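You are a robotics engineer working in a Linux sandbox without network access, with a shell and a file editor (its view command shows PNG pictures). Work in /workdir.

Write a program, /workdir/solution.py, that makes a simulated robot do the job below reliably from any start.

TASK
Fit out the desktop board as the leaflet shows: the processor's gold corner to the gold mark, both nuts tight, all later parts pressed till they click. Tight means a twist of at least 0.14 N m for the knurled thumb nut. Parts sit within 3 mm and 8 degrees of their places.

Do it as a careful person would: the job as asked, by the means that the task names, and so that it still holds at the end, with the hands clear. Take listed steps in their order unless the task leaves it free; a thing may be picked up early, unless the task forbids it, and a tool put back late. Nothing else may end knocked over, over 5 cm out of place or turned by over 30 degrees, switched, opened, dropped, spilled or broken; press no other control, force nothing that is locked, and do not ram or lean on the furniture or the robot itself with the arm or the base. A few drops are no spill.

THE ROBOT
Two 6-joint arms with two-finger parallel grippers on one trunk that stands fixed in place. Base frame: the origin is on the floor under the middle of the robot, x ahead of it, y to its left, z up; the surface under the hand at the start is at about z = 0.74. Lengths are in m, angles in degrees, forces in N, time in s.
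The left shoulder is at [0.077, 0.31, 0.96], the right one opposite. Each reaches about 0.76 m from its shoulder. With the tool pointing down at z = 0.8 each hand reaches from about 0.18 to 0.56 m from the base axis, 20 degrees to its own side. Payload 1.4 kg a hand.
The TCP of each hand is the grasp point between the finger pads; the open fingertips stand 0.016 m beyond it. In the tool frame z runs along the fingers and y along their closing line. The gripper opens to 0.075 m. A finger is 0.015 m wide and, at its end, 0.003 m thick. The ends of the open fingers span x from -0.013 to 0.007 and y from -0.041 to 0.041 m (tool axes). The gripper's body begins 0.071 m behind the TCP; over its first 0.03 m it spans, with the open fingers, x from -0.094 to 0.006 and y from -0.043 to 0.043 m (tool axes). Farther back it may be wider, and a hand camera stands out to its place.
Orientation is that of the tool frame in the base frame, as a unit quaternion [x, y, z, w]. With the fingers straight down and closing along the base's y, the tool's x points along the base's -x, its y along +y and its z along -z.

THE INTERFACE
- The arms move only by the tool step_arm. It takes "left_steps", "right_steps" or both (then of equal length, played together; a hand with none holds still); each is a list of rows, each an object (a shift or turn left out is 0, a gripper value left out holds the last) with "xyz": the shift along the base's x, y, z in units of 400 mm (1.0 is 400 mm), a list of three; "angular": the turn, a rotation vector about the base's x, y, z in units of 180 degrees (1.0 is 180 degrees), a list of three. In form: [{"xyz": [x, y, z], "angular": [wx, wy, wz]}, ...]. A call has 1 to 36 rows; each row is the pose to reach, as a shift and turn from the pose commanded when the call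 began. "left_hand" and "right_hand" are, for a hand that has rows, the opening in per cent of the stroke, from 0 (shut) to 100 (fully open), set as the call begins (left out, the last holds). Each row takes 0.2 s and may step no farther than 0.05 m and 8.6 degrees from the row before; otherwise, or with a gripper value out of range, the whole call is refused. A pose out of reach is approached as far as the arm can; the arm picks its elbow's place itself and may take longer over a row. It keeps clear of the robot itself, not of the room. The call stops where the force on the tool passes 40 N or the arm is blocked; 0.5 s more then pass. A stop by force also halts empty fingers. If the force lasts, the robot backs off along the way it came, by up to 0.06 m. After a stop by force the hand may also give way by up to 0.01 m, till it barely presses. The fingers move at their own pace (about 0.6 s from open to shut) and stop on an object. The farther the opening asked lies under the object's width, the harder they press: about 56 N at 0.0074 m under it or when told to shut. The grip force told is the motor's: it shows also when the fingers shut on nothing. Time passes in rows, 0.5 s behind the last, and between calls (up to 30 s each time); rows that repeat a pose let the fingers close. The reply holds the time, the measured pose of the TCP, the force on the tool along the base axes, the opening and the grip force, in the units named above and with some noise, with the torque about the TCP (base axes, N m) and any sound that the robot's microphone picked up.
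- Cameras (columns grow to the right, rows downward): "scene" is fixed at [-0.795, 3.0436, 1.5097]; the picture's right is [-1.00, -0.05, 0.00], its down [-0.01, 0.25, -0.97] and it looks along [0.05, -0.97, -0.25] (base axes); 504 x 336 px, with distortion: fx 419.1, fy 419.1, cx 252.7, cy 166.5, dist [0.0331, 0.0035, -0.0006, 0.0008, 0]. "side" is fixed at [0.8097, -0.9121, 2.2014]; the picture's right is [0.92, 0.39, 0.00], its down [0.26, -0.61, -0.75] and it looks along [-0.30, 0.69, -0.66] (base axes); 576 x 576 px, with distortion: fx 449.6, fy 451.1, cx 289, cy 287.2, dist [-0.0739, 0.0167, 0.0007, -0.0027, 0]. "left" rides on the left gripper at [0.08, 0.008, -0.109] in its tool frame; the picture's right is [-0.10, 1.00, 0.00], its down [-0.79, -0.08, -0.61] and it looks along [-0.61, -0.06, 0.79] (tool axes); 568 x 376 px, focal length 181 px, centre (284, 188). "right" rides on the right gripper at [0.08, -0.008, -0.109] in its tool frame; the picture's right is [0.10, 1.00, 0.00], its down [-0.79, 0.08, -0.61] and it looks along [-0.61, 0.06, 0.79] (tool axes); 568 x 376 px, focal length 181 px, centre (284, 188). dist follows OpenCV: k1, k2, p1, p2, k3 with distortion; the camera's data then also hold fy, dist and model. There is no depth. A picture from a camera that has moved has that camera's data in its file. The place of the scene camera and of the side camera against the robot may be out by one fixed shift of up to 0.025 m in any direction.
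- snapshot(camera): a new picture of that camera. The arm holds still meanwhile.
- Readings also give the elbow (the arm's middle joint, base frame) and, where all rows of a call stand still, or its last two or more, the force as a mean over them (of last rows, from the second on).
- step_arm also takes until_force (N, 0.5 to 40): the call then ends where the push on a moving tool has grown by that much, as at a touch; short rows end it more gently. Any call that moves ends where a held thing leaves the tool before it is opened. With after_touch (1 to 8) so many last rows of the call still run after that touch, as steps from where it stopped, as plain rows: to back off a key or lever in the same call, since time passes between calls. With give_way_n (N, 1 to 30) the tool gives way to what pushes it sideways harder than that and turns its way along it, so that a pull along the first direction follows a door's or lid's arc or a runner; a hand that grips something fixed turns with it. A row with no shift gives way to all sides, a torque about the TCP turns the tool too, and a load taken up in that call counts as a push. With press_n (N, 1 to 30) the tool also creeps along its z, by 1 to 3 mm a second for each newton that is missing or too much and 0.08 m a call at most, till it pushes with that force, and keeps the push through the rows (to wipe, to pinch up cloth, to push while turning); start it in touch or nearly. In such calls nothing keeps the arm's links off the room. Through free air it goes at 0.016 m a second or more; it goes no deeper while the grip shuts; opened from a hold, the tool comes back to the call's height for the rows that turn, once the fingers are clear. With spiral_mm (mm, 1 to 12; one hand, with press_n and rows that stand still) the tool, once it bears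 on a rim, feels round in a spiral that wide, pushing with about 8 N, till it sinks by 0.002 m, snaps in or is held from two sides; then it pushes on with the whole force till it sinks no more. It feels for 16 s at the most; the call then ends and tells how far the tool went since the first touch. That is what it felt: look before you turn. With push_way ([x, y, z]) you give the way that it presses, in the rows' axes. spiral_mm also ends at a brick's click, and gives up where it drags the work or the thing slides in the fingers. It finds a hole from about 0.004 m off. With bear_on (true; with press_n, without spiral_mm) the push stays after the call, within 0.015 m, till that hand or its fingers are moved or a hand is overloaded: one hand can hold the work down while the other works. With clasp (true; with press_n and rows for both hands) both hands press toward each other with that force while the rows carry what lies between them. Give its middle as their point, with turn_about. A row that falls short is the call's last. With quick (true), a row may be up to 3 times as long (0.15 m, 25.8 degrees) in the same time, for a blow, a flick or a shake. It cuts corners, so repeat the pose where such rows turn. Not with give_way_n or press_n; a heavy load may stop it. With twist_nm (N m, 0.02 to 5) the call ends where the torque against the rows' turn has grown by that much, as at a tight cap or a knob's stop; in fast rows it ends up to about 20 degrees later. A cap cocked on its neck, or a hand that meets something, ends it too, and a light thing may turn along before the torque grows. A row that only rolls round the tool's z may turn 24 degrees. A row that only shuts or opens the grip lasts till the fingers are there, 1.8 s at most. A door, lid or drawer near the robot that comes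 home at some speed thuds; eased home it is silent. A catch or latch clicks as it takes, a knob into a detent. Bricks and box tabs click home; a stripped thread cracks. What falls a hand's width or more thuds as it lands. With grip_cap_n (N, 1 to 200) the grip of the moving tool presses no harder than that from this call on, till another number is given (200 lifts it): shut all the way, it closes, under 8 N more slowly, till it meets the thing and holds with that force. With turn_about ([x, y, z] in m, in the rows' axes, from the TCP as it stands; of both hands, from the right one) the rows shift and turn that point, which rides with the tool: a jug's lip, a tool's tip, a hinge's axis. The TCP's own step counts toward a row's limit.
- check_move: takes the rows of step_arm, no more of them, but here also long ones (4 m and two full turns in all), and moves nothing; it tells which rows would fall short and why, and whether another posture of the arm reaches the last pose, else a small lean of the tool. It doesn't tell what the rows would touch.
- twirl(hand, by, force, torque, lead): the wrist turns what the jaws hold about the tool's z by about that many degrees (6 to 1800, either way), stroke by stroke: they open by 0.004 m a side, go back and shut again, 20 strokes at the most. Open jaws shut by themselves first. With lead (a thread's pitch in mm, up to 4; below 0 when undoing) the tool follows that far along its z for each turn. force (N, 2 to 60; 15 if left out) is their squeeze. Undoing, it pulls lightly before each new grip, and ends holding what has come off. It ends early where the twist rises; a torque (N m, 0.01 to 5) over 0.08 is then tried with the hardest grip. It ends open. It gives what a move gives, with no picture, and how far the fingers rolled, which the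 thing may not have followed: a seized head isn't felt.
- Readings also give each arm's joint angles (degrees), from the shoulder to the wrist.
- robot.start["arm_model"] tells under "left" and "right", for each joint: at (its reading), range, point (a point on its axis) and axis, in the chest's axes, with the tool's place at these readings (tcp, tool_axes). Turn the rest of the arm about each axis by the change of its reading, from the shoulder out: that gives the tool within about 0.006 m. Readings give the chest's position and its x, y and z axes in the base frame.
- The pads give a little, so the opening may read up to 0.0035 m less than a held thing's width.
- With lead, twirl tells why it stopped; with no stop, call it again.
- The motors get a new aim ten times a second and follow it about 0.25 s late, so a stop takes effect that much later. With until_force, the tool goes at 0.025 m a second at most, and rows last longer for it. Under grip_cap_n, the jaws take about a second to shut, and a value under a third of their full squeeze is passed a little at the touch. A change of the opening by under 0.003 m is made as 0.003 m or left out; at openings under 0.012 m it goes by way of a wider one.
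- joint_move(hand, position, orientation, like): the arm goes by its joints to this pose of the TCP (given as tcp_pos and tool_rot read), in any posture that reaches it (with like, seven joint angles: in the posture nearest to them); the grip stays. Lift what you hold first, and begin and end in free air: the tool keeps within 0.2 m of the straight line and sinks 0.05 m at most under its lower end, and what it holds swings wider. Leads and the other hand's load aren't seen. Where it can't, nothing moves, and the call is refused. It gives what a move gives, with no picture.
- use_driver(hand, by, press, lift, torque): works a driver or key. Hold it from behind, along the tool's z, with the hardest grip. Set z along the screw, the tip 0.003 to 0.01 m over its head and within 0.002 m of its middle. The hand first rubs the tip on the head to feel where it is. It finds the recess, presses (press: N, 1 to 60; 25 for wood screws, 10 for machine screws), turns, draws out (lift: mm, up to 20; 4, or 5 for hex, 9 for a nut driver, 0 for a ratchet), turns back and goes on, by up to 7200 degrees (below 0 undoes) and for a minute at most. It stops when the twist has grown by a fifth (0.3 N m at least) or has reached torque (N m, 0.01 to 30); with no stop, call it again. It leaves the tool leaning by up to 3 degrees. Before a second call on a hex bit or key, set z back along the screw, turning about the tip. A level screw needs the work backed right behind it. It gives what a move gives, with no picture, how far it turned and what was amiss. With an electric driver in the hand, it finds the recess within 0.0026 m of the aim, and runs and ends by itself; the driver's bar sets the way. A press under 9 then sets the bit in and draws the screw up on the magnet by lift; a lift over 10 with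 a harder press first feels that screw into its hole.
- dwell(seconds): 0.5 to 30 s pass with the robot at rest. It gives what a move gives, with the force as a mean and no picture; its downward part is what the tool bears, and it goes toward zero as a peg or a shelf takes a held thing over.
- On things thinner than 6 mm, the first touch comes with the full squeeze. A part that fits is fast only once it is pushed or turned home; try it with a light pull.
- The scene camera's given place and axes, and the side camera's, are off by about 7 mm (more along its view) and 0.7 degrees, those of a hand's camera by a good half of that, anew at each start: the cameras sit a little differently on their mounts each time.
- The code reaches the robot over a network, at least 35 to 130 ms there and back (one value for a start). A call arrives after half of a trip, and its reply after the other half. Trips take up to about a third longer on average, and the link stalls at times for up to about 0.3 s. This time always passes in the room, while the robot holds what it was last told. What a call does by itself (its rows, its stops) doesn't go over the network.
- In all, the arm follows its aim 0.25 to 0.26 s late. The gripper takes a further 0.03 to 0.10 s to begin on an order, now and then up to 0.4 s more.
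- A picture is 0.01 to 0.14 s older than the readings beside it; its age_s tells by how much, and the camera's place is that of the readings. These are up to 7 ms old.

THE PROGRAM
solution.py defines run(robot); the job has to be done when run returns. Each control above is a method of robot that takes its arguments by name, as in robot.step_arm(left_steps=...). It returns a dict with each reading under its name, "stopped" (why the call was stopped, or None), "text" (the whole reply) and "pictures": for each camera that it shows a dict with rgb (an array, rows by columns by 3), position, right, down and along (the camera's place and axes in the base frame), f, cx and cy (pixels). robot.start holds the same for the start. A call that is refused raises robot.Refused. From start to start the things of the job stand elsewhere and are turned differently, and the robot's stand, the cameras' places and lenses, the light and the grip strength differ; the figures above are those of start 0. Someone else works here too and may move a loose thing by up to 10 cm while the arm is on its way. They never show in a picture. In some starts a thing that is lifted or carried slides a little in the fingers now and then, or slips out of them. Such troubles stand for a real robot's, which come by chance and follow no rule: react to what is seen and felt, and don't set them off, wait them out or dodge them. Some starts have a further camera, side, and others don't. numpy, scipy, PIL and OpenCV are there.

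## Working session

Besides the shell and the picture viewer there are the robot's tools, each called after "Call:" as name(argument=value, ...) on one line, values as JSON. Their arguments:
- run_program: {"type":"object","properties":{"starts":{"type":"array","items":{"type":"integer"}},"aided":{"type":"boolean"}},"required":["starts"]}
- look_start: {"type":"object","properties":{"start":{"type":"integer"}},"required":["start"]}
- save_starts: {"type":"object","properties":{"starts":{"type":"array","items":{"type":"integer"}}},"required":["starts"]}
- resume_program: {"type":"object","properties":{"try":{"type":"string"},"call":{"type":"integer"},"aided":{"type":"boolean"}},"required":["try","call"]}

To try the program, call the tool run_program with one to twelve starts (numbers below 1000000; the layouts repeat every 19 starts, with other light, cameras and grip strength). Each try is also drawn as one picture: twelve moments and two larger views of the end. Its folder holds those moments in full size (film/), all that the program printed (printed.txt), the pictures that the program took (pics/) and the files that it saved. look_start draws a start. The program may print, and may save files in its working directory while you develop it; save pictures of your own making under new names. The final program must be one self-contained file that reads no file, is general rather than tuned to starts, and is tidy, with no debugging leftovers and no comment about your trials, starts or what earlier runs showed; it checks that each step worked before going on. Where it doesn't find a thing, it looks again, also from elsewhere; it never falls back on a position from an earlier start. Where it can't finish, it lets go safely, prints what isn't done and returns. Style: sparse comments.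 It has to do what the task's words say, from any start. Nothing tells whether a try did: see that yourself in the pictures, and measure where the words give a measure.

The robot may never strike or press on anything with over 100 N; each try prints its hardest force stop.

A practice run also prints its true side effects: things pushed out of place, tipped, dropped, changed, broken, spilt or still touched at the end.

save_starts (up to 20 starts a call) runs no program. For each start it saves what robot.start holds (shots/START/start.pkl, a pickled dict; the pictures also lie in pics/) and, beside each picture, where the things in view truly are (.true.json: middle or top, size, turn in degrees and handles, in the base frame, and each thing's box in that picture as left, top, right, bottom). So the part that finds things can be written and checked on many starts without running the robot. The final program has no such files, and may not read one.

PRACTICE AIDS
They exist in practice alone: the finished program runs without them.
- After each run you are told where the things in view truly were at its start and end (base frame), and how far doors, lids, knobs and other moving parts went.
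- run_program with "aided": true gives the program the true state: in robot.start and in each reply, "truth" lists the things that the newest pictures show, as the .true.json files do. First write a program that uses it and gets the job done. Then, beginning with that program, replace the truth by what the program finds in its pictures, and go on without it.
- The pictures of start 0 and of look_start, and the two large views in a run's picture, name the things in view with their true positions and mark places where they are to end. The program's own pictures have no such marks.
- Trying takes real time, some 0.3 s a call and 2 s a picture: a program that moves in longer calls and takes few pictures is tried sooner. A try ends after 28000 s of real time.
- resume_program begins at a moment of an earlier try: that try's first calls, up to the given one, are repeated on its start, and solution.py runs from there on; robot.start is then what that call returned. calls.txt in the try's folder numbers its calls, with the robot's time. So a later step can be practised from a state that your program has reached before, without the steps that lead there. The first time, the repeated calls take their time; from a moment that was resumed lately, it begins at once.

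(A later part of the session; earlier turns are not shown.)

```bash
cd /workdir && cat src/n_look.py src/q_job.py
```

```text
# ---------------------------------------------------------------- looking

LOOK_ALIKE = {'thumb nut', 'buzzer'}
HARD_TO_SEE = {'long heat sink', 'drive heat sink', 'clock cell', 'video card'}


def about(T, point, covariance):
    """The covariance of a pose from one about a point, both in the outer axes."""
    A = carry(T[:3, 3] - point)
    return A @ covariance @ A.T


def lying_doubt(part, T, across, up, tilt, yaw):
    if part.sight is not part.kind:
        tilt, yaw = 0.2, 0.8
    return about(T, apply(T, part.model.middle), spread(np.array([across, across, up]), np.array([tilt, tilt, yaw])))


def uncover(view, point):
    """Leaves only so much of the other arm masked as is nearer than a point."""
    eye = view.camera[:3, 3]
    view.blocked = view.palm | outline_mask(view.camera, [body for body in view.arm if norm(body.mean(0) - eye) < norm(point - eye)], 3)


class Lookout:
    """Both hands as carriers of cameras."""

    def __init__(self, robot):
        self.cal = Calibration({side: nominal_mount(side) for side in SIDE})
        self.hands = {side: Hand(robot, side, self.cal) for side in SIDE}
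        for side, hand in self.hands.items():
            hand.other = self.hands[OTHER[side]]
        self.steps, self.scene, self.watching = leaflet(), None, False
        self.kinds = [kind for step in self.steps for kind in step]

    def go(self, hand, T, terrain, opening=None):
        self.watching = False
        hand.other.park(terrain)
        hand.travel(T, terrain, opening)

    def sight_fingers(self, view):
        """Tells the calibration where the camera sits, from the fingers in its picture."""
        camera, blocked = view.camera, view.blocked
        view.camera, view.blocked = self.cal.mount(view.side), blocked | (np.arange(HEIGHT) >= 232)[:, None]
        fit = Fit(fingers(view.opening), np.eye(4), spread(8, 0.8), [view],
                  rounds=(1, 1) if self.cal.fingers[view.side] else (3, 2, 1, 1))
        if fit.share > 0.6:
            noise = np.linalg.inv(fit.information + np.linalg.inv(spread(30, 5))) + spread(0.2, 0.2)
            self.cal.add_fingers(view.side, inv(view.camera) @ fit.T, np.linalg.inv(noise))
            self.cal.solve()
        view.camera, view.blocked = camera, blocked

    def sight_board(self, hand):
        """Takes a picture for the calibration and for finding things."""
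        view, cal = hand.look(), self.cal
        self.sight_fingers(view)
        hand.frame(view)
        if cal.sightings[hand.side]:
            fit = Fit(BOARD, cal.board, 4 * view.doubt, [view], view.hand, (2, 1, 1))
        else:
            fit = max((Fit(BOARD, cal.board, view.doubt, [view], view.hand, (3, 2, 2, 1, 1), T)
                       for T in search_board(view)[:2] + [cal.board]), key=lambda f: f.share)
        note('sight', hand.side, fit.share, fit.count)
        if fit.share > 0.55 and fit.count > 60:
            cal.add_board(view, fit)
            view.board = inv(view.camera) @ fit.T
            cal.solve(3)
        return view

    def board_in(self, hand, view, lows=()):
        """Fits the board to a picture. The hand keeps the last pose that it made out from its present place.

        A hand that bears on something is higher than it reads, so that the board may seem to lie lower by one of lows."""
        scene, held = self.scene, [(h.part.model, h.load) for h in self.hands.values() if h.part is not None]
        start = scene.board if hand.board is None else hand.board
        shift = start @ inv(scene.board)
        others = view.hand + held + [(model, shift @ T) for model, T in scene.things()]
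        fitted = lambda doubt, rounds, T: Fit(BOARD, scene.board, 4 * view.doubt + doubt, [view], others, rounds, T)
        fits = [fitted(spread(1, 0.1), (2, 1, 1), start)] + [fitted(spread(3, 0.3), (2, 1, 1), shifted(start, -low * Z)) for low in lows]
        if max(f.share for f in fits) < 0.58:
            fits.append(fitted(spread(4, 0.4), (4, 3, 2, 1, 1), start))
        fit = max(fits, key=lambda f: f.share + 0.03 * (f is fits[0]))
        hand.board = fit.T if fit.share > 0.33 and fit.count > 40 else start
        note('board', fit.share, fit.count, difference(fit.T, scene.board), len(fits))
        return fit

    def look(self, hand):
        """A picture taken in free air, which also serves the calibration."""
        view = hand.look()
        fit = self.board_in(hand, view)
        if fit.share > 0.6 and fit.count > 150:
            relative = inv(view.camera) @ fit.T
            self.cal.add_board(view, fit)
            self.cal.solve(1)
            hand.frame(view)
            hand.board = view.camera @ relative
        return view

    def unsteadiness(self, view, T):
        """The covariance of a pose, as a picture shows it, that comes from the doubt about the camera's place."""
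        return about(T, self.cal.board[:3, 3], view.doubt)

    def viewpoints(self, hand, terrain, target, distance):
        """Free poses of the tool that show a place, each with its readings and the cost of its distance and posture."""
        radial, mount = np.arctan2(*(target - shoulder(hand.side))[1::-1]), self.cal.mount(hand.side)
        yaw, tilt, roll, right, down, far = np.random.default_rng(0).uniform(
            (-50 * DEG, -20 * DEG, -108 * DEG, -0.8, -0.75, 0), (50 * DEG, 70 * DEG, 108 * DEG, 0.8, -0.2, 1), (12000, 6)).T
        R, far = pointing(radial + yaw, tilt, roll), 1 + 1.3 * far ** 2
        sight = (R @ mount[:3, :3] @ np.c_[right, down, 1 + 0 * far][..., None])[..., 0]
        sight /= norm(sight)[:, None]
        T = pose(R, target - sight * (distance * far)[:, None] - R @ mount[:3, 3])
        q, room = self.cal.reach(hand.side, T)
        cost = 2 * (far - 1) + 0.6 * right ** 2 + 2 * (down + 0.3) ** 2 + 0.1 * norm(q - hand.q) + 0.1 * abs(roll)
        ok = np.flatnonzero(room > 6 * DEG)
        for balls in (hand.balls(0.075)[::7], hand.balls(0.075)):
            ok = ok[terrain.headroom(T[ok], balls) > hand.ROOM + 0.001]
        return T[ok], q[ok], cost[ok], sight[ok]

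    def viewpoint(self, hand, terrain, target, distance, unlike=(), along=Z):
        """The cost and the tool's pose for a steep, free view of a place, unlike some others and fairly along an axis."""
        T, _, cost, sight = self.viewpoints(hand, terrain, target, distance)
        ray = target - sight[:, None] * np.linspace(0.03, distance, 25)[:, None]
        cost = cost + 4 * (1 + sight[:, 2]) + 3 * (terrain.distance(ray).min(1) < 0.003) + 6 * lack(abs(sight @ along), 0.75)
        for view in unlike:
            cost += 3 * lack(norm(target - sight * distance - view.camera[:3, 3]), distance)
        return (cost.min(), T[cost.argmin()]) if len(cost) else (np.inf, None)

    def crossing_view(self, holder, tool, terrain, unlike=()):
        """The other tool's pose for a view of the held part that adds the most to the holder's own, if there is one."""
        hand, kind, load = holder.other, holder.part.kind, tool @ holder.grasp.G[0]
        target, mount = apply(load, kind.model.middle * (1, 1, 0.7)), self.cal.mount(holder.other.side)
        T, q, cost, sight = self.viewpoints(hand, terrain, target, 0.13 + 0.5 * kind.radius)
        own = target - (tool @ self.cal.mount(holder.side))[:3, 3]
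        cost = cost / 2 - np.log(1.01 - (sight @ own / norm(own)) ** 2) + 2 * lack(-sight[:, 2], 0.5)
        for other in unlike:
            cost += 4 * lack(norm((T @ mount)[:, :3, 3] - (other @ mount)[:3, 3]), 0.12)
        ok = np.argsort(cost)
        ok = ok[hand.room(q[ok], terrain, 0.075, 0.035) > hand.ROOM][:600] if len(ok) else ok
        seen = in_view(kind, load, (T[ok] @ mount)[:, :3, 3], [(tool, holder.opening)], terrain)
        return T[ok[np.argmin(cost[ok] - 2 * np.log(seen + 0.01))]] if len(ok) else None

    def table_places(self, side):
        return apply(self.cal.board, np.array([(0.12, 0.2, 0), (0.2, 0.3, 0), (0.08, 0.37, 0), (-0.16, 0.33, 0), (-0.17, 0.1, 0)]) * (1, SIDE[side], 1))

    def survey(self):
        cal, views = self.cal, []
        overhead = Terrain([], 0.83)
        self.hands['left'].drive([self.hands['left'].parking])
        for side in ('right', 'left'):
            hand, s = self.hands[side], SIDE[side]
            hand.travel(pose(pointing(-15 * s * DEG, 25 * DEG), (0.44, 0.09 * s - 0.05, 0.95)), overhead)
            views.append(self.sight_board(hand))
            for yaw, tilt, roll, (x, y, z) in ((45, 10, -50, (-0.07, 0.07, 0.9)), (10, 45, 20, (0.05, 0.09, 0.9)),
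                                               (30, 15, 80, (-0.08, 0.1, 0.91))):
                T = pose(pointing(-s * yaw * DEG, tilt * DEG, -s * roll * DEG), cal.board[:3, 3] * (1, 1, 0) + (x, s * y, z))
                while cal.reach(side, T)[1] < 6 * DEG:
                    T = shifted(T, 0.03 * (shoulder(side) - T[:3, 3]) * (1, 1, 0))
                hand.travel(T, overhead)
                views.append(self.sight_board(hand))
            if len(cal.sightings[side]) < 2:
                raise Stuck('the board was not found')
            terrain = Terrain([(Model([box((160, 400), 640, (0, 300), WHITE)]), cal.board)], 0.825)
            for place in self.table_places(side):
                hand.travel(self.viewpoint(hand, terrain, place, 0.22)[1], terrain)
                views.append(self.sight_board(hand))
            hand.park(terrain)
        for view in views:
            self.hands[view.side].frame(view)
        self.scene = Scene(cal.board, self.kinds, views)
        self.take_stock(views)

    def take_stock(self, views):
        """Finds all loose parts anew, with closer looks at what is in doubt or was out of sight."""
        scene, visited = self.scene, [np.zeros(3)]
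        loose = [part for part in scene.parts if part.state == 'loose']
        scene.find(loose, views)
        for rounds in range(4):
            before = len(views)
            note('stock', ' '.join('%s(%d,%d)%.2f' % (p.kind.name[:6], *p.middle[:2] * 1e3, p.trust) if p.T is not None else p.kind.name + '?' for p in loose))
            for part in loose:
                if part.T is not None and part.trust < (1 if part.kind.name in LOOK_ALIKE else 0.45):
                    close = self.close_up(part, ())
                    views = views + close
                    if close and not self.examine(part, close):
                        part.trust = 0
            if rounds < 3 and any(part.trust < 0.3 for part in loose):
                scene.find([part for part in loose if part.trust < 0.3], views)
                for place in sorted(scene.unexplained(views), key=lambda p: p[1]) * any(part.trust < 0.3 for part in loose):
                    if norm(np.array(visited) - place).min() > 0.045:
                        visited.append(place)
                        views = views + self.glance(place, 0.16)
                scene.find([part for part in loose if part.trust < 0.3], views)
            if len(views) == before:
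                break
        return views

    def glance(self, place, distance, *wishes):
        """A picture of a place from close by, with the free hand that sees it best, as a list of one or none."""
        terrain = self.scene.terrain()
        (_, T), hand = min(((self.viewpoint(hand, terrain, place, distance, *wishes), hand) for hand in self.hands.values()
                            if hand.part is None), key=lambda o: o[0][0] + norm(place - shoulder(o[1].side)))
        if T is None:
            return []
        self.go(hand, T, terrain, 0.075)
        return [self.look(hand)]

    def close_up(self, part, unlike):
        along = part.T[:3, 2] if part.kind.name == 'buzzer' else Z
        return self.glance(part.middle, 0.125 + 0.7 * part.kind.radius, unlike, along)

    def best_fit(self, part, views, place, reach, but):
        """The merit of the part's best fit near a place, which is over 1 if it passes, and its pose."""
        scene, kind, around = self.scene, part.kind, self.scene.around(but)
        others, guesses = lambda view: view.hand + around, [(part.T, 1)]
        doubts = {'home': ((3, 0.7, 0.5, 1.5), (7, 1, 2, 3)), 'astray': ((2, 2, 3, 3), (6, 4, 12, 12)),
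                  'loose': ((3, 0.7, 1.5, 6), (5, 1, 4, 12))}[part.state]
        known = part.trust == 1 and part.T is not None and norm(part.middle - place) < 0.001
        if part.state == 'loose' and not (known and kind.name == 'clock cell' and not part.misses):
            found = scene.search(kind, views, place, reach + 0.15 * kind.radius, scene.hider(but), 4)
            guesses = [(scene.settle(kind, T), share) for T, _, share in found if share > max(0.12, found[0][2] - 0.25)]
            if known and all(kind.apart(T, part.T)[1] > 15 * DEG for T, _ in guesses):
                guesses.append((part.T, max(found[0][2] - 0.1, 0.15)))
        fits = [(seek(part.sight, T, *[lying_doubt(part, T, *doubt) + self.unsteadiness(views[0], T) for doubt in doubts], views, others), share)
                for T, share in guesses]
        fits.sort(key=lambda f: -f[0].worth - 0.5 * f[1] - 0.08 * kind.lies_as_usual(f[0].T))
        note('examine', kind.name, [(f.look, f.share, share) for f, share in fits], fits and fits[0][0].T, fits and err(part, fits[0][0].T), view=views[-1], show=[(part.model, f.T) for f, _ in fits])
        if not fits or not fits[0][0].sure or fits[0][0].look + fits[0][1] / 2 < 0.65 - 0.15 * known:
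            return 0, None
        fit = fits[0][0]
        if part.state == 'home' and kind.name == 'memory stick' and fit.look < 0.78:
            return 0, None
        still = known and np.less(kind.apart(fit.T, part.T), (0.005, 10 * DEG)).all()
        strict = part.state == 'loose' and kind.name not in HARD_TO_SEE and not still
        return (fit.look + fit.share / 2) / (0.95 if strict else 0.72), dot_up(kind, fit.T, views, others)

    def examine(self, part, views):
        """Sets the part's pose from close pictures, or that of another part that turns out to lie there. Tells whether it is there."""
        place, rivals = part.middle, {}
        found = [(*self.best_fit(part, views, place, 0.006, [part]), part)]
        if part.state == 'loose' and found[0][0] < 1.25:
            for other in sorted(self.scene.parts, key=lambda p: -p.trust):
                alike = {part.kind.name, other.kind.name} <= LOOK_ALIKE
                if other.state == 'loose' and other.kind is not part.kind and (alike or other.T is None and other.kind.name not in HARD_TO_SEE):
                    rivals[other.kind] = other
            found += [(*self.best_fit(other, views, place, 0.014, [part, other]), other) for other in rivals.values()]
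        merit, T, winner = max(found, key=lambda f: f[0] - 0.12 * (f[2] is not part))
        if merit < 1 + 0.12 * (winner is not part):
            return False
        winner.T, winner.trust = T, 1
        if winner is not part:
            part.decoys.append(place)
            part.lose(part.last)
        return winner is part

    def confirm(self, part, views):
        """Looks closely at where the part should be, and sets its pose. Tells whether it is there."""
        unlike = [view for view in views if norm(view.camera[:3, 3] - part.middle) < 0.2 + part.kind.radius]
        for _ in range(2):
            close = self.close_up(part, unlike) if part.T is not None else []
            views += close
            unlike += close
            self.scene.review(close, part)
            if close and self.examine(part, close):
                self.scene.find_missing(close, 0.3)
                return True
        return False

    def wider_looks(self, last):
        """More and more pictures round a place and then of the whole table, each time with the least share that is worth a look."""
        if last is not None:
            yield self.glance(last, 0.26), 0.35
            yield [view for shift in 0.08 * np.array([X, Y, -X, -Y]) for view in self.glance(last + shift, 0.2)], 0.2
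        for least in (0.15, 0.1):
            views = [view for side in SIDE for place in self.table_places(side) for view in self.glance(place, 0.1 + 0.8 * least)]
            yield self.take_stock(views), least

    def locate(self, part):
        """Sets the part's pose from close by. Where it isn't found, the search goes wider and wider."""
        scene, views = self.scene, []
        if part.T is not None:
            last, trusted = part.middle, part.trust == 1 or part.state != 'loose'
            if self.confirm(part, views):
                return
            if part.state == 'home':
                pad = scene.pads[part.home[0]][1]
                views += [view for x in (-0.08, 0.08) for view in self.glance(apply(pad, x * X), 0.24)]
                scene.find_pad(part.home[0], views, scene.grounds(views))
                note('pad', difference(scene.pads[part.home[0]][1], pad))
                if self.confirm(part, views):
                    return
            part.decoys += [last] * (not trusted)
            part.lose(last)
        last = part.last
        for more, least in self.wider_looks(last):
            views += more
            for _ in range(2):
                if part.T is None:
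                    scene.find_missing(views[-24:], least)
                    note('refind', least, part.T)
                if part.T is not None:
                    place = part.middle
                    if self.confirm(part, views):
                        return
                    part.decoys.append(place)
                    part.lose(last)
            part.decoys = part.decoys * (least > 0.15)
        raise Stuck('the %s was not found' % part.kind.name)

    def in_hand(self, hand, views, around):
        """Measures how the hand holds its part, which may also have swung round in the fingers. The first view is its own."""
        kind, tool, n = hand.part.kind, views[0].tool, len(views)
        axes, T, others = np.kron(np.eye(2), tool[:3, :3]), tool @ hand.prior, lambda view: view.hand + around
        doubts = lambda T: [about(T, apply(tool, ANCHOR), axes @ spread(np.array(shift), np.array(angle)) @ axes.T) for shift, angle in (
            ((1.2 * n, 0.4, n), (0.5 * n, 1.5, 0.5 * n)), ((4, 0.6, 4), (3, 7, 3)))]
        for view in views:
            uncover(view, apply(T, kind.model.middle))
        fit = seek(kind, T, *doubts(T), views, others)
        if not fit.sure and fit.seen > 0.3:
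            swung = [tool @ pose(ry(angle), ANCHOR) @ shifted(hand.prior, -ANCHOR) for angle in np.radians((-65, -42, -20, 20, 42, 65))]
            better = max((seek(kind, T, *doubts(T), views, others) for T in swung), key=lambda f: f.worth)
            note('swung', '%.2f/%.2f/%.1f' % (better.look, better.share, better.seen), difference(inv(tool) @ better.T, hand.prior))
            if better.sure and better.look > max(0.55, fit.look + 0.2):
                fit, fit.surprise = better, True
        for view in views: note('in hand', '%.2f/%.2f/%.1f' % (fit.look, fit.share, fit.seen) + '!' * fit.surprise, difference(inv(tool) @ fit.T, hand.prior), view=view, show=[(hand.part.model, fit.T)])
        hand.unsure = 0 if fit.sure or fit.seen < 0.3 else hand.unsure + 1
        if fit.surprise and not fit.sure:
            hand.grasp.G[0] = hand.prior
            return fit
        righted = dot_up(kind, fit.T, views, others, 0.1)
        hand.grasp.G[0] = inv(tool) @ righted
        if fit.surprise or righted is not fit.T:
            hand.prior = hand.grasp.G[0].copy()
        return fit

    def watch(self, holder, tool, terrain, unlike=()):
        """Sets the free hand where its camera shows the held part from another side."""
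        hand, T = holder.other, self.crossing_view(holder, tool, terrain, unlike)
        note('watch', T)
        self.watching = T is not None
        if self.watching:
            hand.travel(T, terrain, 0.075)

    def side_views(self, hand, board):
        """The watching hand's picture, if there is one, placed to agree with this pose of the board."""
        if not self.watching:
            return []
        view = hand.other.look()
        fit = self.board_in(hand.other, view)
        shift = board @ inv(hand.other.board)
        view.camera, view.hand[0] = shift @ view.camera, (view.hand[0][0], shift @ view.tool)
        return [view] * bool(fit.share > 0.45 and fit.count > 80)

    def sight_seat(self, hand, free=False, lows=()):
        """Measures the held part and the board together. Tells the board's pose and the part's fit."""
        view, scene = self.look(hand) if free else hand.look(), self.scene
        if not free:
            self.board_in(hand, view, lows)
        board = hand.board
        seated = [(p.model, board @ inv(scene.board) @ p.T) for p in scene.parts if p.state == 'seated']
        return board, self.in_hand(hand, [view] + self.side_views(hand, board), [(BOARD, board)] + seated)


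# ---------------------------------------------------------------- the job

PATIENCE = 1400


class Job(Fitter):
    def fetch(self, part):
        """Picks a part up. Tells the hand that holds it."""
        for hand in self.hands.values():
            if hand.part is part:
                return hand
        if any(hand.part for hand in self.hands.values()):
            raise Stuck('a hand is not free')
        part.fetches += 1
        for _ in range(9):
            self.locate(part)
            place = part.middle
            hand = None if self.make_room(part) else self.pick(part, self.planner(part))
            if hand:
                part.fetches = 0
                return hand
        part.decoys.append(place)
        part.lose(place)
        raise Stuck('the %s could not be picked up' % part.kind.name)

    def make_room(self, part):
        """Lays the video card down elsewhere if it stands before a part that is hard to get at. Tells whether it did."""
        card = self.scene.parts[-1]
        if card.state != 'home' or part.state != 'loose' or card.T is None:
            return False
        hard = part.fetches > 1 or part.misses > 1 or sum(part.drags) > 1 or beyond_reach(part.middle) > 0.035
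        if not hard or norm(card.middle - part.middle) > 0.17 or part.middle[0] < card.middle[0] - 0.02:
            return False
        self.lay_down(self.arrange(card)[0])
        return True

    def arrange(self, part):
        """Fetches the part and passes it on till a hand can seat it. Tells that hand, the seat that it can reach, and the terrain."""
        hand, misses = self.fetch(part), 0
        planner = self.planner(part)
        for _ in range(7):
            self.in_hand(hand, [hand.look()], self.scene.around())
            cost, seat = self.seating(hand, planner.terrain, self.scene.board)
            step = planner.best({hand.side: (hand.grasp, np.zeros(1), cost)})
            note('next', cost, step.cost, step.taker is not None, step.rest is not None)
            if step.side is None or misses > 2:
                break
            if step.rest is not None:
                self.set_down(hand, step.rest, planner.terrain)
                hand = self.fetch(part)
                planner = self.planner(part)
            elif step.taker is None:
                return hand, seat, planner.terrain
            elif self.hand_over(hand, step, planner.terrain):
                hand = hand.other
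            else:
                planner.grasps.shun(step.taker.G[0])
                planner, misses = self.planner(part), misses + 1
        raise Stuck('there is no way to get the %s to its place' % part.kind.name)

    def insert(self, part):
        """Brings a part into its seat and lets go of it."""
        part.layings = 0
        for offsets in np.split(SEARCH, 3):
            hand, seat, terrain = self.arrange(part)
            if self.seat(hand, seat, terrain, offsets):
                if not part.fast and self.sits(part, hand.look()):
                    part.fast = not part.kind.clicks and not part.kind.stop
                return
        self.grasps(part.kind).shun(hand.grasp.G[0])
        raise Stuck('the %s does not go into its place' % part.kind.name)

    def waits(self, part):
        """Whether a nut is run down and has to wait for the other one, so that the cooler stays level."""
        fellows = [p for p in self.scene.parts if p.kind is part.kind and p.state != 'seated']
        return part.state == 'seated' and part.turns > LOOSE_TURNS and bool(fellows)

    def fasten(self, part):
        if part.kind.stop:
            alone = any(p.kind is part.kind and p.state != 'seated' for p in self.scene.parts)
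            return self.screw(part, LOOSE_TURNS if alone else MOST_TURNS)
        for _ in range(2):
            hand = self.press_home(part)
            if part.fast or not self.sits(part, hand.look()):
                return
        part.state = 'astray'

    def free_hands(self):
        for hand in list(self.hands.values()) * 2:
            try:
                if hand.part is not None:
                    self.lay_down(hand)
            except Slipped:
                self.mislay(hand)
            except Exception as trouble:
                note('STUCK', trouble if isinstance(trouble, Stuck) else traceback.format_exc()[-700:])
                print('The %s hand cannot let go: %s' % (hand.side, trouble))

    def mislay(self, hand):
        """Gives up a part that has left the fingers."""
        part, place = hand.part, apply(hand.load, hand.part.model.middle)
        note('SLIP', part.kind.name, hand.load)
        hand.part = None
        part.lose(np.r_[place[:2], TABLE_Z + 0.01])
        hand.glide(shifted(hand.tool, 0.02 * Z))

    def fit_part(self, part):
        """Some tries to bring a part into its seat and make it fast."""
        for _ in range(3):
            if part.fast or self.waits(part) or part.spent > PATIENCE:
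                return
            began = self.hands['left'].reply['t']
            try:
                if part.state != 'seated':
                    self.insert(part)
                if part.state == 'seated' and not part.fast:
                    self.fasten(part)
            except Slipped as slip:
                self.mislay(slip.hand)
            except Exception as trouble:
                note('STUCK', trouble if isinstance(trouble, Stuck) else traceback.format_exc()[-700:])
                print('Trouble with the %s: %s' % (part.kind.name, trouble))
                self.free_hands()
            part.spent += self.hands['left'].reply['t'] - began

    def work(self):
        self.survey()
        for step in self.steps:
            parts = [part for part in self.scene.parts if part.kind in step]
            for part in parts * 3:
                self.fit_part(part)
            if not all(part.fast for part in parts):
                raise Stuck('a step of the leaflet could not be finished')

    def withdraw(self):
        """Lets go of everything and takes the hands out of the way."""
        for hand in self.hands.values():
            try:
                self.free_hands()
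                hand.park(self.scene.terrain() if self.scene else Terrain([], 0.83))
            except Exception as trouble:
                print('The %s hand stays where it is: %s' % (hand.side, trouble))


def run(robot):
    job = Job(robot)
    try:
        job.work()
    except Exception as trouble:
        print('Stopped:', trouble)
    job.withdraw()
    undone = [part.kind.name for part in job.scene.parts if not part.fast] if job.scene else ['everything']
    print('Not done: ' + ', '.join(undone) if undone else 'The board is fitted out.')
```

```bash
cd /workdir && cat src/p_seat.py src/h_seek.py
```

```text
# ---------------------------------------------------------------- seating

SEARCH = MM * np.array([(0, 0, 0)] * 2 + [(r * np.cos(a), r * np.sin(a), 0) for r, a in zip(
    0.6 * np.sqrt(np.arange(2, 24)), np.arange(22) * 137.5 * DEG)])
NUT_OPENING, PITCH, STROKE_STEP, LOOSE_TURNS, MOST_TURNS = 0.032, 0.0008, 6.9 * DEG, 5.9, 12


class Fitter(Handler):
    """Sets parts into their seats, presses them home and turns the nuts."""

    def line_up(self, hand, entry, terrain, board):
        """Brings the part just over its entry, so that the shoulder alone will lower it in. Tells the board's pose if it could."""
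        def miss():
            point = apply(board, entry[:3, 3])
            swing, gap = jacobian(hand.side, hand.q, point)[:3, 1], hand.load[:3, 3] - point
            turn = difference(hand.load, board @ entry)[3:]
            askew = max(abs(turn[2]) * hand.part.kind.foot - 0.0006, 0) + 0.012 * max(norm(turn[:2]) - 2 * DEG, 0)
            note('line up', (gap - swing * gap[2] / swing[2])[:2], gap[2], askew)
            return norm(gap - swing * gap[2] / swing[2]) + max(-gap[2], 0) + max(gap[2] - 0.008, 0) + askew

        for tries in range(10):
            goal = board @ entry @ inv(hand.grasp.G[0])
            if self.cal.reach(hand.side, goal)[1] < -DEG:
                return None
            q = self.cal.readings(hand.side, goal)
            q[1] += 0.004 / jacobian(hand.side, q, apply(board, entry[:3, 3]))[2, 1]
            hand.run_in(self.cal.tool(hand.side, q), terrain)
            if miss() < 0.0011 + 0.0001 * tries:
                board = self.sight_seat(hand)[0]
                if miss() < 0.0007 + 0.0001 * tries:
                    break
        return board if miss() < 0.005 else None

    def seating(self, hand, terrain, board, near=None):
        """The cost of bringing the held part home in its present grasp, if need be but for a last press, and the best seat."""
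        seats = hand.part.seat @ np.vstack([hand.part.kind.seatings, hand.part.kind.cants])
        extra = 0 if near is None else np.where(abs(seats - near).max((1, 2)) < 0.22, 0, np.inf)
        for short in (0, 0.002):
            cost, k = rate_seats(self.cal, hand.side, hand.grasp, shifted(board @ seats, short * Z), terrain, extra)
            if np.isfinite(cost[0]):
                break
        return cost + 1500 * short, seats[k[0]]

    def present(self, hand, entry, terrain):
        """Holds the part over its entry, where both cameras make it out. Tells the board's pose."""
        self.go(hand, shifted(self.scene.board @ entry, 0.02 * Z) @ inv(hand.grasp.G[0]), terrain)
        places, scores = [], []
        for tries in range(4):
            if tries < 3:
                self.watch(hand, shifted(hand.tool, -0.018 * Z), terrain, places)
            else:
                hand.other.travel(places[np.argmax(scores)], terrain)
            board, fit = self.sight_seat(hand, True)
            places.append(hand.other.tool)
            scores.append(fit.look + fit.share / 2)
            if not self.watching or scores[-1] > 0.72 - 0.05 * tries or tries == 2 and np.argmax(scores) == 2:
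                break
        if scores[-1] < 0.5:
            raise Stuck('the %s cannot be made out in the fingers' % hand.part.kind.name)
        return board

    def gone_in(self, hand, seat, depth, terrain, felt=None):
        """Looks whether the held part is inside its seat, or over it with the fingers resting on something: 1 if so, a half if it may be."""
        kind, seen = hand.part.kind, self.sight_seat(hand, False, (0.003, 0.006) if felt is not None else (-0.003, 0.002))[0]
        miss, shift = difference(hand.load, seen @ seat), self.scene.board @ inv(seen)
        height, aside = miss[2] if felt is None else (felt + 2 * miss[2]) / 3, norm(miss[:2])
        room = terrain.clearance(shift @ hand.tool, opened(FINGER_BALLS, hand.opening))
        note('peck' if felt is not None else 'no click', felt, miss, room, err(hand.part, shift @ hand.load))
        if room < 0.0012 and aside < 0.0012 and height < depth + (0.004 if kind.broad else -0.001):
            return 1
        if felt is None:
            hand.part.presses += 1
            return int(height < depth + min(0.0006 * hand.part.presses - 0.0026, 0.0005) and aside < 0.0025 + 0.002 * kind.broad)
        if kind.tab and miss[2] + aside > 0.0055:
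            return 0
        if height < max((depth + kind.stop) / 2 + 0.0005, 0.0036 * kind.clicks) and aside < 0.0025 + kind.clicks * (0.0017 + 0.003 * kind.broad):
            return 1
        return 0.5 * (height < depth - 0.001 and aside < 0.0015)

    def seat(self, hand, seat, terrain, offsets):
        """Tries to set the held part into a seat, which is given in the board's frame. Tells whether it went in and was let go."""
        part, kind = hand.part, hand.part.kind
        first = hand.grasp.G[0].copy()
        board = self.present(hand, shifted(seat, kind.entry * Z), terrain)
        clicks, hand.unsure = hand.clicks, 0
        for tries, offset in enumerate(offsets):
            distance, angle = kind.apart(hand.grasp.G[0], first)
            if distance > 0.002 or angle > 3 * DEG:
                cost, seat = self.seating(hand, terrain, board, seat)
                if angle > 10 * DEG or np.isinf(cost[0]):
                    break
            level = seat[2, 3] < part.seat[2, 3] + 1e-6
            depth = kind.entry if level else JUST_INSIDE
            firm = level and kind.clicks and norm((apply(inv(hand.grasp.G[0]), ANCHOR))[:2]) < max(0.035, 0.8 * kind.foot)
            board = self.line_up(hand, shifted(seat, depth * Z + offset), terrain, board)
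            if board is None or tries and hand.unsure > 2:
                break
            point, clicks = apply(board, seat[:3, 3]), min(clicks, hand.clicks)
            touch = hand.sink(hand.load[2, 3] - point[2] - depth + 0.001, point)
            home = self.cal.readings(hand.side, shifted(self.cal.tool(hand.side, touch), (kind.stop + 0.001 - depth) * Z))
            hand.push(point, (3, touch), (7.5, home))
            inside = hand.clicks > clicks or self.gone_in(hand, seat, depth, terrain, hand.load[2, 3] - point[2] + 0.0026)
            if inside and firm:
                hand.press((15, 22, 29), point, home, clicks)
            hand.relax(point)
            if inside == 1 and firm and hand.clicks == clicks:
                inside = self.gone_in(hand, seat, depth, terrain)
                if inside and kind.name == 'memory stick':
                    hand.press((35, 41), point, home, clicks)
                    hand.relax(point)
            if inside == 1 or hand.clicks > clicks:
                self.release(hand, shifted(self.scene.board @ part.seat, kind.stop * Z), terrain, 'seated')
                part.fast, part.turns = hand.clicks > clicks, 0
                return True
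            hand.glide(shifted(hand.tool, (point[2] + depth + 0.01 - hand.load[2, 3]) * Z))
        hand.glide(shifted(hand.tool, 0.02 * Z))
        return False

    def sits(self, part, view):
        """Looks whether a part that was let go sits in its seat, or so that a press can bring it home."""
        scene, kind, views = self.scene, part.kind, [view]
        high, askew = (kind.entry, 8 * DEG) if kind.clicks else (min(kind.entry / 2, 0.003), 3.5 * DEG)
        while True:
            view, hand = views[-1], self.hands[views[-1].side]
            self.board_in(hand, view)
            board = hand.board
            shift = board @ inv(scene.board)
            T, around = shift @ part.T, [(model, shift @ T) for model, T in scene.around([part])]
            doubts, both = [lying_doubt(part, T, *doubt) for doubt in ((0.7, 1.5, 2, 2), (4, 3, 8, 8))], [view] + self.side_views(hand, board)
            fit = seek(kind, T, *doubts, both, lambda v: v.hand + around)
            miss = fit.T[:3, 3] - T[:3, 3]
            for view in both: note('sits', '%.2f/%.2f/%.1f' % (fit.look, fit.share, fit.seen) + '!' * fit.surprise, difference(fit.T, T), err(part, inv(shift) @ fit.T), view=view, show=[(part.model, fit.T)])
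            if fit.sure and norm(miss[:2]) < (0.005 if kind.broad and kind.clicks else 0.002) and miss[2] < high and kind.apart(fit.T, T)[1] < askew:
                return True
            more = self.close_up(part, views) if len(views) < 3 else []
            if not more:
                break
            views += more
        part.T, part.state = inv(shift) @ fit.T if fit.sure else part.T, 'astray'
        return False

    def press_home(self, part):
        """Presses on a part with the shut fingers till it clicks. Tells the hand that did."""
        terrain, found = self.scene.terrain(), []
        top = part.T[:3, 3].copy()
        top[2] = terrain.height(top, 2)
        yaw, tilt, roll = [g.ravel() * DEG for g in np.meshgrid(np.arange(-30, 31, 15), np.arange(-20, 56, 5), np.arange(-90, 91, 30))]
        for hand in self.hands.values():
            R = pointing(np.arctan2(*(top - shoulder(hand.side))[1::-1]) + yaw, tilt, roll)
            T = pose(R, top - R @ TIP + np.outer(abs(R[:, 2, :2]) @ (0.00625, 0.0027), Z))
            room = np.minimum(*[self.cal.reach(hand.side, shifted(T, rise * Z))[1] for rise in (0, 0.02)])
            free = terrain.clearance(shifted(T, 0.005 * Z), hand_balls(0)[12:])
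            cost = np.where((room > DEG) & (free > 0.003), 2 * lack(room, 12 * DEG) + 2 * lack(free, 0.008), np.inf)
            cost += abs(tilt) + 0.3 * abs(roll) + abs(yaw * tilt) + 2 * norm(top - shoulder(hand.side))
            cost += sum(R[:, :, 2] @ way > 0.96 for way in part.pressed)
            found.append((cost.min(), hand, T[cost.argmin()]))
        cost, hand, T = min(found, key=lambda f: f[0])
        if not np.isfinite(cost):
            raise Stuck('the %s is out of reach for a press' % part.kind.name)
        part.pressed.append(T[:3, 2])
        self.go(hand, shifted(T, 0.02 * Z), terrain, 0)
        self.look(hand)
        T, clicks = hand.board @ inv(self.scene.board) @ T, hand.clicks
        for tries in range(4):
            hand.run_in(shifted(T, 0.004 * Z), terrain)
            if norm(hand.tool[:2, 3] - T[:2, 3]) < 0.0015:
                break
        point = apply(T, TIP)
        home = hand.sink(hand.tool[2, 3] - T[2, 3], point)
        hand.push(point, (5, home))
        hand.press((15, 23, 30, 36, 41), point, home, clicks)
        hand.relax(point)
        hand.glide(shifted(hand.tool, 0.02 * Z))
        part.fast = hand.clicks > clicks
        note('pressed', hand.side, T, part.fast)
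        return hand

    def strokes(self, part, home):
        """The hand that can turn a nut the farthest at one go, and its poses in the nut's frame from first to last."""
        terrain, found = self.scene.terrain([part]), []
        for hand, depth, tilt in itertools.product(self.hands.values(), (0.012, 0.009, 0.006), np.arange(-20, 51, 5) * DEG):
            radial = np.arctan2(*(home[:3, 3] - shoulder(hand.side))[1::-1])
            R = pointing(radial + np.arange(22, -23, -1) * STROKE_STEP, tilt)
            T = pose(R, home[:3, 3] + (part.model.high[2] - depth) * Z - R @ ANCHOR)
            room = np.minimum(*[self.cal.reach(hand.side, shifted(T, rise * Z))[1] for rise in (0, 0.03)])
            free = terrain.clearance(T, hand_balls(NUT_OPENING))
            ease = np.minimum(room / (20 * DEG), free / 0.008)
            for count in (7, 11, 15, 19):
                least = np.lib.stride_tricks.sliding_window_view(ease, count).min(1)
                if least.max() > 0.2:
                    worth = np.log(count) - 2 * lack(least.max(), 1) + 60 * depth - 0.4 * abs(tilt)
                    found.append((worth, hand, inv(home) @ T[least.argmax():][:count]))
        if not found:
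            raise Stuck('the nut is out of reach')
        return max(found, key=lambda f: f[0])[1:]

    def screw(self, part, most):
        """Turns a nut stroke by stroke, till it has made so many turns or is tight."""
        home = self.scene.board @ part.seat
        hand, stroke = self.strokes(part, home)
        terrain, stops = self.scene.terrain(), 0
        height = lambda: max(part.kind.stop - PITCH * part.turns, 0)
        note('strokes', hand.side, len(stroke), home @ stroke[0])
        self.go(hand, shifted(home @ stroke[0], (height() + 0.03) * Z), terrain, NUT_OPENING)
        self.look(hand)
        place = pose(home[:3, :3], apply(hand.board, part.seat[:3, 3]))
        hand.run_in(shifted(place @ stroke[0], height() * Z), terrain, -Z, 0.02)
        while True:
            path = [self.cal.readings(hand.side, T) for T in shifted(place @ stroke, height() * Z)]
            gap = hand.tool[:3, 3] - self.cal.tool(hand.side, path[0])[:3, 3]
            if not hand.shut() or hand.opening < 0.012:
                part.state = 'astray'
                break
            start = hand.tool
            aims = [aim + hand.bearing(3, place[:3, 3], q) - hand.aim_for(q) for aim, q in zip(hand.ahead(path), path[1:])]
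            reply = hand.drive(aims, twist_nm=0.2 + 0.08 * stops)
            turned = -difference(hand.tool, start)[5]
            part.turns += turned / (2 * np.pi)
            note('stroke', gap, hand.opening, turned / DEG, reply[hand.side + '_ft_torque'][2] * 100, part.turns)
            stops = stops + 1 if 'torque' in (reply['stopped'] or '') else 0
            part.fast = stops >= (2 if part.turns > LOOSE_TURNS - 0.3 else 4)
            if part.fast or part.turns > most:
                break
            back = path[:max(int(turned / STROKE_STEP), 1)][::-1]
            hand.drive([hand.aim_for(hand.q)] * 3 + hand.ahead([hand.q] + back), opening=NUT_OPENING)
        hand.drive([hand.aim_for(hand.q)] * 3, opening=NUT_OPENING)
        hand.glide(shifted(hand.tool, 0.035 * Z))
        part.T = shifted(home, height() * Z)
        if part.turns > MOST_TURNS:
            part.state = 'astray'


# ---------------------------------------------------------------- finding a part's pose from a rough guess

class Pattern:
    """What a part looks like in one view, for rating many poses near a given one."""

    def __init__(self, kind, T, view, others, reach):
        self.kind, self.camera, self.count = kind, view.camera, 0
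        self.frame = frame = window(view.camera, apply(T, kind.model.corners), reach)
        if min(frame[2] - frame[0], frame[3] - frame[1]) < 12:
            return
        colours, face, near, _ = render([(kind.plain, T)], view.camera, frame)
        colours[0] = 400
        drawn = blur(shrink(colours[face], 2), 0.7)
        at, normals = Edges.strongest(drawn, np.ones(drawn.shape[:2], bool), 1, 200)
        if len(at) < 8:
            return
        depth = 1 / np.maximum(cv2.dilate(near, np.ones((7, 7)))[2 * at[:, 1].astype(int), 2 * at[:, 0].astype(int)], 1)
        edges = apply(inv(T), view.camera[:3, 3] + rays(view.camera, at + frame[:2]) * depth[:, None])
        doubled = np.c_[normals[:, 0] ** 2 - normals[:, 1] ** 2, 2 * normals[:, 0] * normals[:, 1]]
        weights = 1 / (np.exp(-norm(at[:, None] - at) ** 2 / 60) * (1.2 + doubled @ doubled.T)).sum(1) ** 0.7
        self.doubled, self.count = np.float32(doubled * weights[:, None] / weights.sum()), len(at)
        inside = np.argwhere(cv2.erode(np.uint8(face > 0), np.ones((3, 3))))
        inside = np.random.default_rng(0).permutation(inside if len(inside) else np.argwhere(face > 0))[:80]
        faces = apply(inv(T), view.camera[:3, 3] + rays(view.camera, (inside[:, ::-1] - 0.5) / 2 + frame[:2]) / near[tuple(inside.T)][:, None])
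        self.points = np.float32(np.vstack([edges, faces]).T)
        palette, self.shades = np.unique(kind.plain.colours[face[tuple(inside.T)] - 1], axis=0, return_inverse=True)
        self.read(view, others, palette)

    def read(self, view, others, palette):
        """Maps of the picture: the way its edges run, how well it goes with each colour, and what hides the part."""
        image, frame = view.crop(self.frame), self.frame
        gx, gy = [cv2.Scharr(blur(np.sqrt(image + 8), 0.7), cv2.CV_32F, *d) / 32 for d in ((1, 0), (0, 1))]
        xx, yy, xy = (gx * gx).sum(2), (gy * gy).sum(2), (gx * gy).sum(2)
        ways = np.dstack([xx - yy, 2 * xy]) / (xx + yy + 0.06)[..., None]
        seen = tones(blur(image, 0.6))
        alike = np.array([np.exp(likeness(seen, 0.8 * colour, 0.7, 0.35, 0.1) / 2) for colour in palette])
        alike -= alike.mean((1, 2), keepdims=True)
        front = render(others, view.camera, frame, 1)[2] + 1000 * np.float32(view.blocked[frame[1]:frame[3], frame[0]:frame[2]])
        border = ((1, 1), (1, 1))
        self.ways = [np.pad(w, border + ((0, 0),)) for w in (1.5 * blur(ways, 1.8), ways)]
        self.alike, self.front = np.pad(alike, ((0, 0),) + border), np.pad(front, border)

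    def rate(self, poses, fine):
        """How well the edges and colours agree, and the share of the edges that is in sight."""
        M, n = np.float32(inv(self.camera) @ poses), self.count
        local = M[:, :3, :3] @ self.points + M[:, :3, 3:]
        near = 1 / np.maximum(local[:, 2], 0.004)
        u, v = [np.clip(local[:, k] * near * FOCAL + np.float32(CENTRE[k] - self.frame[k] + 1.5), 0,
                        self.front.shape[1 - k] - 1).astype(np.int32) for k in (0, 1)]
        shown = self.front[v, u] < near * 1.005
        edges = np.einsum('pnk,nk->pn', self.ways[fine][v[:, :n], u[:, :n]], self.doubled)
        colours = self.alike[self.shades.ravel(), v[:, n:], u[:, n:]] * shown[:, n:]
        return np.array([(edges * shown[:, :n]).sum(1) + colours.mean(1) / 2, shown[:, :n] @ norm(self.doubled)])


def seek(kind, prior, narrow, wide, views, others):
    """The best fit of a part's pose. It most likely lies within the narrow covariance, else within the wide one.

    The fit's look tells how well it agrees with what is in sight, and seen how much of the part that is."""
    root, chance = np.linalg.cholesky(wide), np.random.default_rng(0)
    place = lambda steps: pose(rotmat(steps @ root[3:].T) @ prior[:3, :3], prior[:3, 3] + steps @ root[:3].T)
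    corners = kind.model.boxes.reshape(-1, 3)[::1 + len(kind.model.boxes) // 3]
    pixels = lambda poses: np.hstack([project(v.camera, apply(poses, corners)) for v in views])
    motion = (pixels(place(np.eye(6))) - pixels(prior[None])).reshape(6, -1)
    metric = 2 * motion @ motion.T / motion.shape[1]
    patterns = [Pattern(kind, prior, v, others(v), min(6 + 2 * np.sqrt(np.trace(metric)), 40)) for v in views]
    rated = lambda poses, fine: np.array([np.zeros((2, len(poses)))] + [p.rate(poses, fine) for p in patterns if p.count])

    def rate(steps, fine):
        agreement, seen = rated(place(steps), fine).sum(0) / len(views)
        return agreement - 0.25 * seen - 0.006 * (steps ** 2).sum(1)

    def distinct(steps, scores, apart, count):
        kept = []
        while len(kept) < count and np.isfinite(scores.max()):
            kept.append(scores.argmax())
            gaps = steps - steps[kept[-1]]
            scores = np.where(((gaps @ metric) * gaps).sum(1) < apart ** 2, -np.inf, scores)
        return steps[kept]

    steps = chance.normal(size=(1200, 6)) * np.linspace(0, 1.5, 1200)[:, None]
    steps = distinct(steps, rate(steps, 0), 2, 30)
    for size, fine, count in ((1.3, 0, 30), (1, 0, 16), (0.7, 1, 16), (0.5, 1, 10), (0.35, 1, 10)):
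        shakes = chance.normal(size=(len(steps), 20, 6)) @ np.linalg.cholesky(np.linalg.inv(metric / size ** 2 + 6 * np.eye(6))).T
        tries = steps[:, None] + shakes * np.minimum(np.arange(20) / 10, 1)[:, None]
        scores = rate(tries.reshape(-1, 6), fine).reshape(len(steps), -1)
        steps = distinct(tries[np.arange(len(steps)), scores.argmax(1)], scores.max(1), 1.2, count)
    scores = rate(steps, 1)
    fits = [Fit(kind.model, prior, wide, views, others, (1, 1), T, 0.015) for T in place(steps[scores > scores.max() - 0.08][:2])]
    fits.append(Fit(kind.model, prior, narrow, views, others, (1, 1), None, 0.015))
    for fit in fits:
        agreement, seen = rated(fit.T[None], 1)[..., 0].T
        fit.look, fit.seen, fit.surprise = agreement.sum() / (seen.sum() + 0.08), seen.max(), fit is not fits[-1]
        fit.worth = rate(np.linalg.solve(root, difference(fit.T, prior))[None], 1)[0] + fit.share / 3 - 0.09 * fit.surprise
        fit.sure = fit.look > 0.33 and fit.look + fit.share / 2 > 0.72 + 0.1 * fit.surprise and fit.seen > 0.15
    return max(fits, key=lambda f: f.worth)


def dot_up(kind, T, views, others, needed=0.04):
    """The buzzer's pose, turned end for end if the pictures show its dot on the other end. Other parts stay as they are."""
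    vote, model = 0, kind.model
    rings = np.array([r * rz(a * 30 * DEG)[0] for r in (0, 0.001, 0.002, 0.0042) for a in range(12)])
    for view, end in itertools.product(views * (kind.name == 'buzzer'), (1, -1)):
        points = apply(T, rings + model.middle + end * (model.high[2] - model.middle[2]) * Z)
        back, frame = view.camera[:3, 3] - points[0], window(view.camera, points, 2)
        facing = end * T[:3, 2] @ back / norm(back)
        if facing > 0.4 and in_sight(view, points, view.blocked).all():
            u, v = np.round(project(view.camera, points) - frame[:2]).astype(int).T
            if render(others(view), view.camera, frame, 1)[2][v, u].max() < 1 / apply(inv(view.camera), points)[:, 2].min():
                grey = view.crop(frame).mean(2)[v, u]
                vote += end * facing * np.clip(np.log(grey[:36].max() / np.median(grey[36:]) / (1.05 + 0.45 * facing)), -0.2, 0.3)
                note('dot', end, facing, grey[:36].max(), np.median(grey[36:]))
    return T @ pose(rx(np.pi), 2 * model.middle) if vote < -needed else T
```

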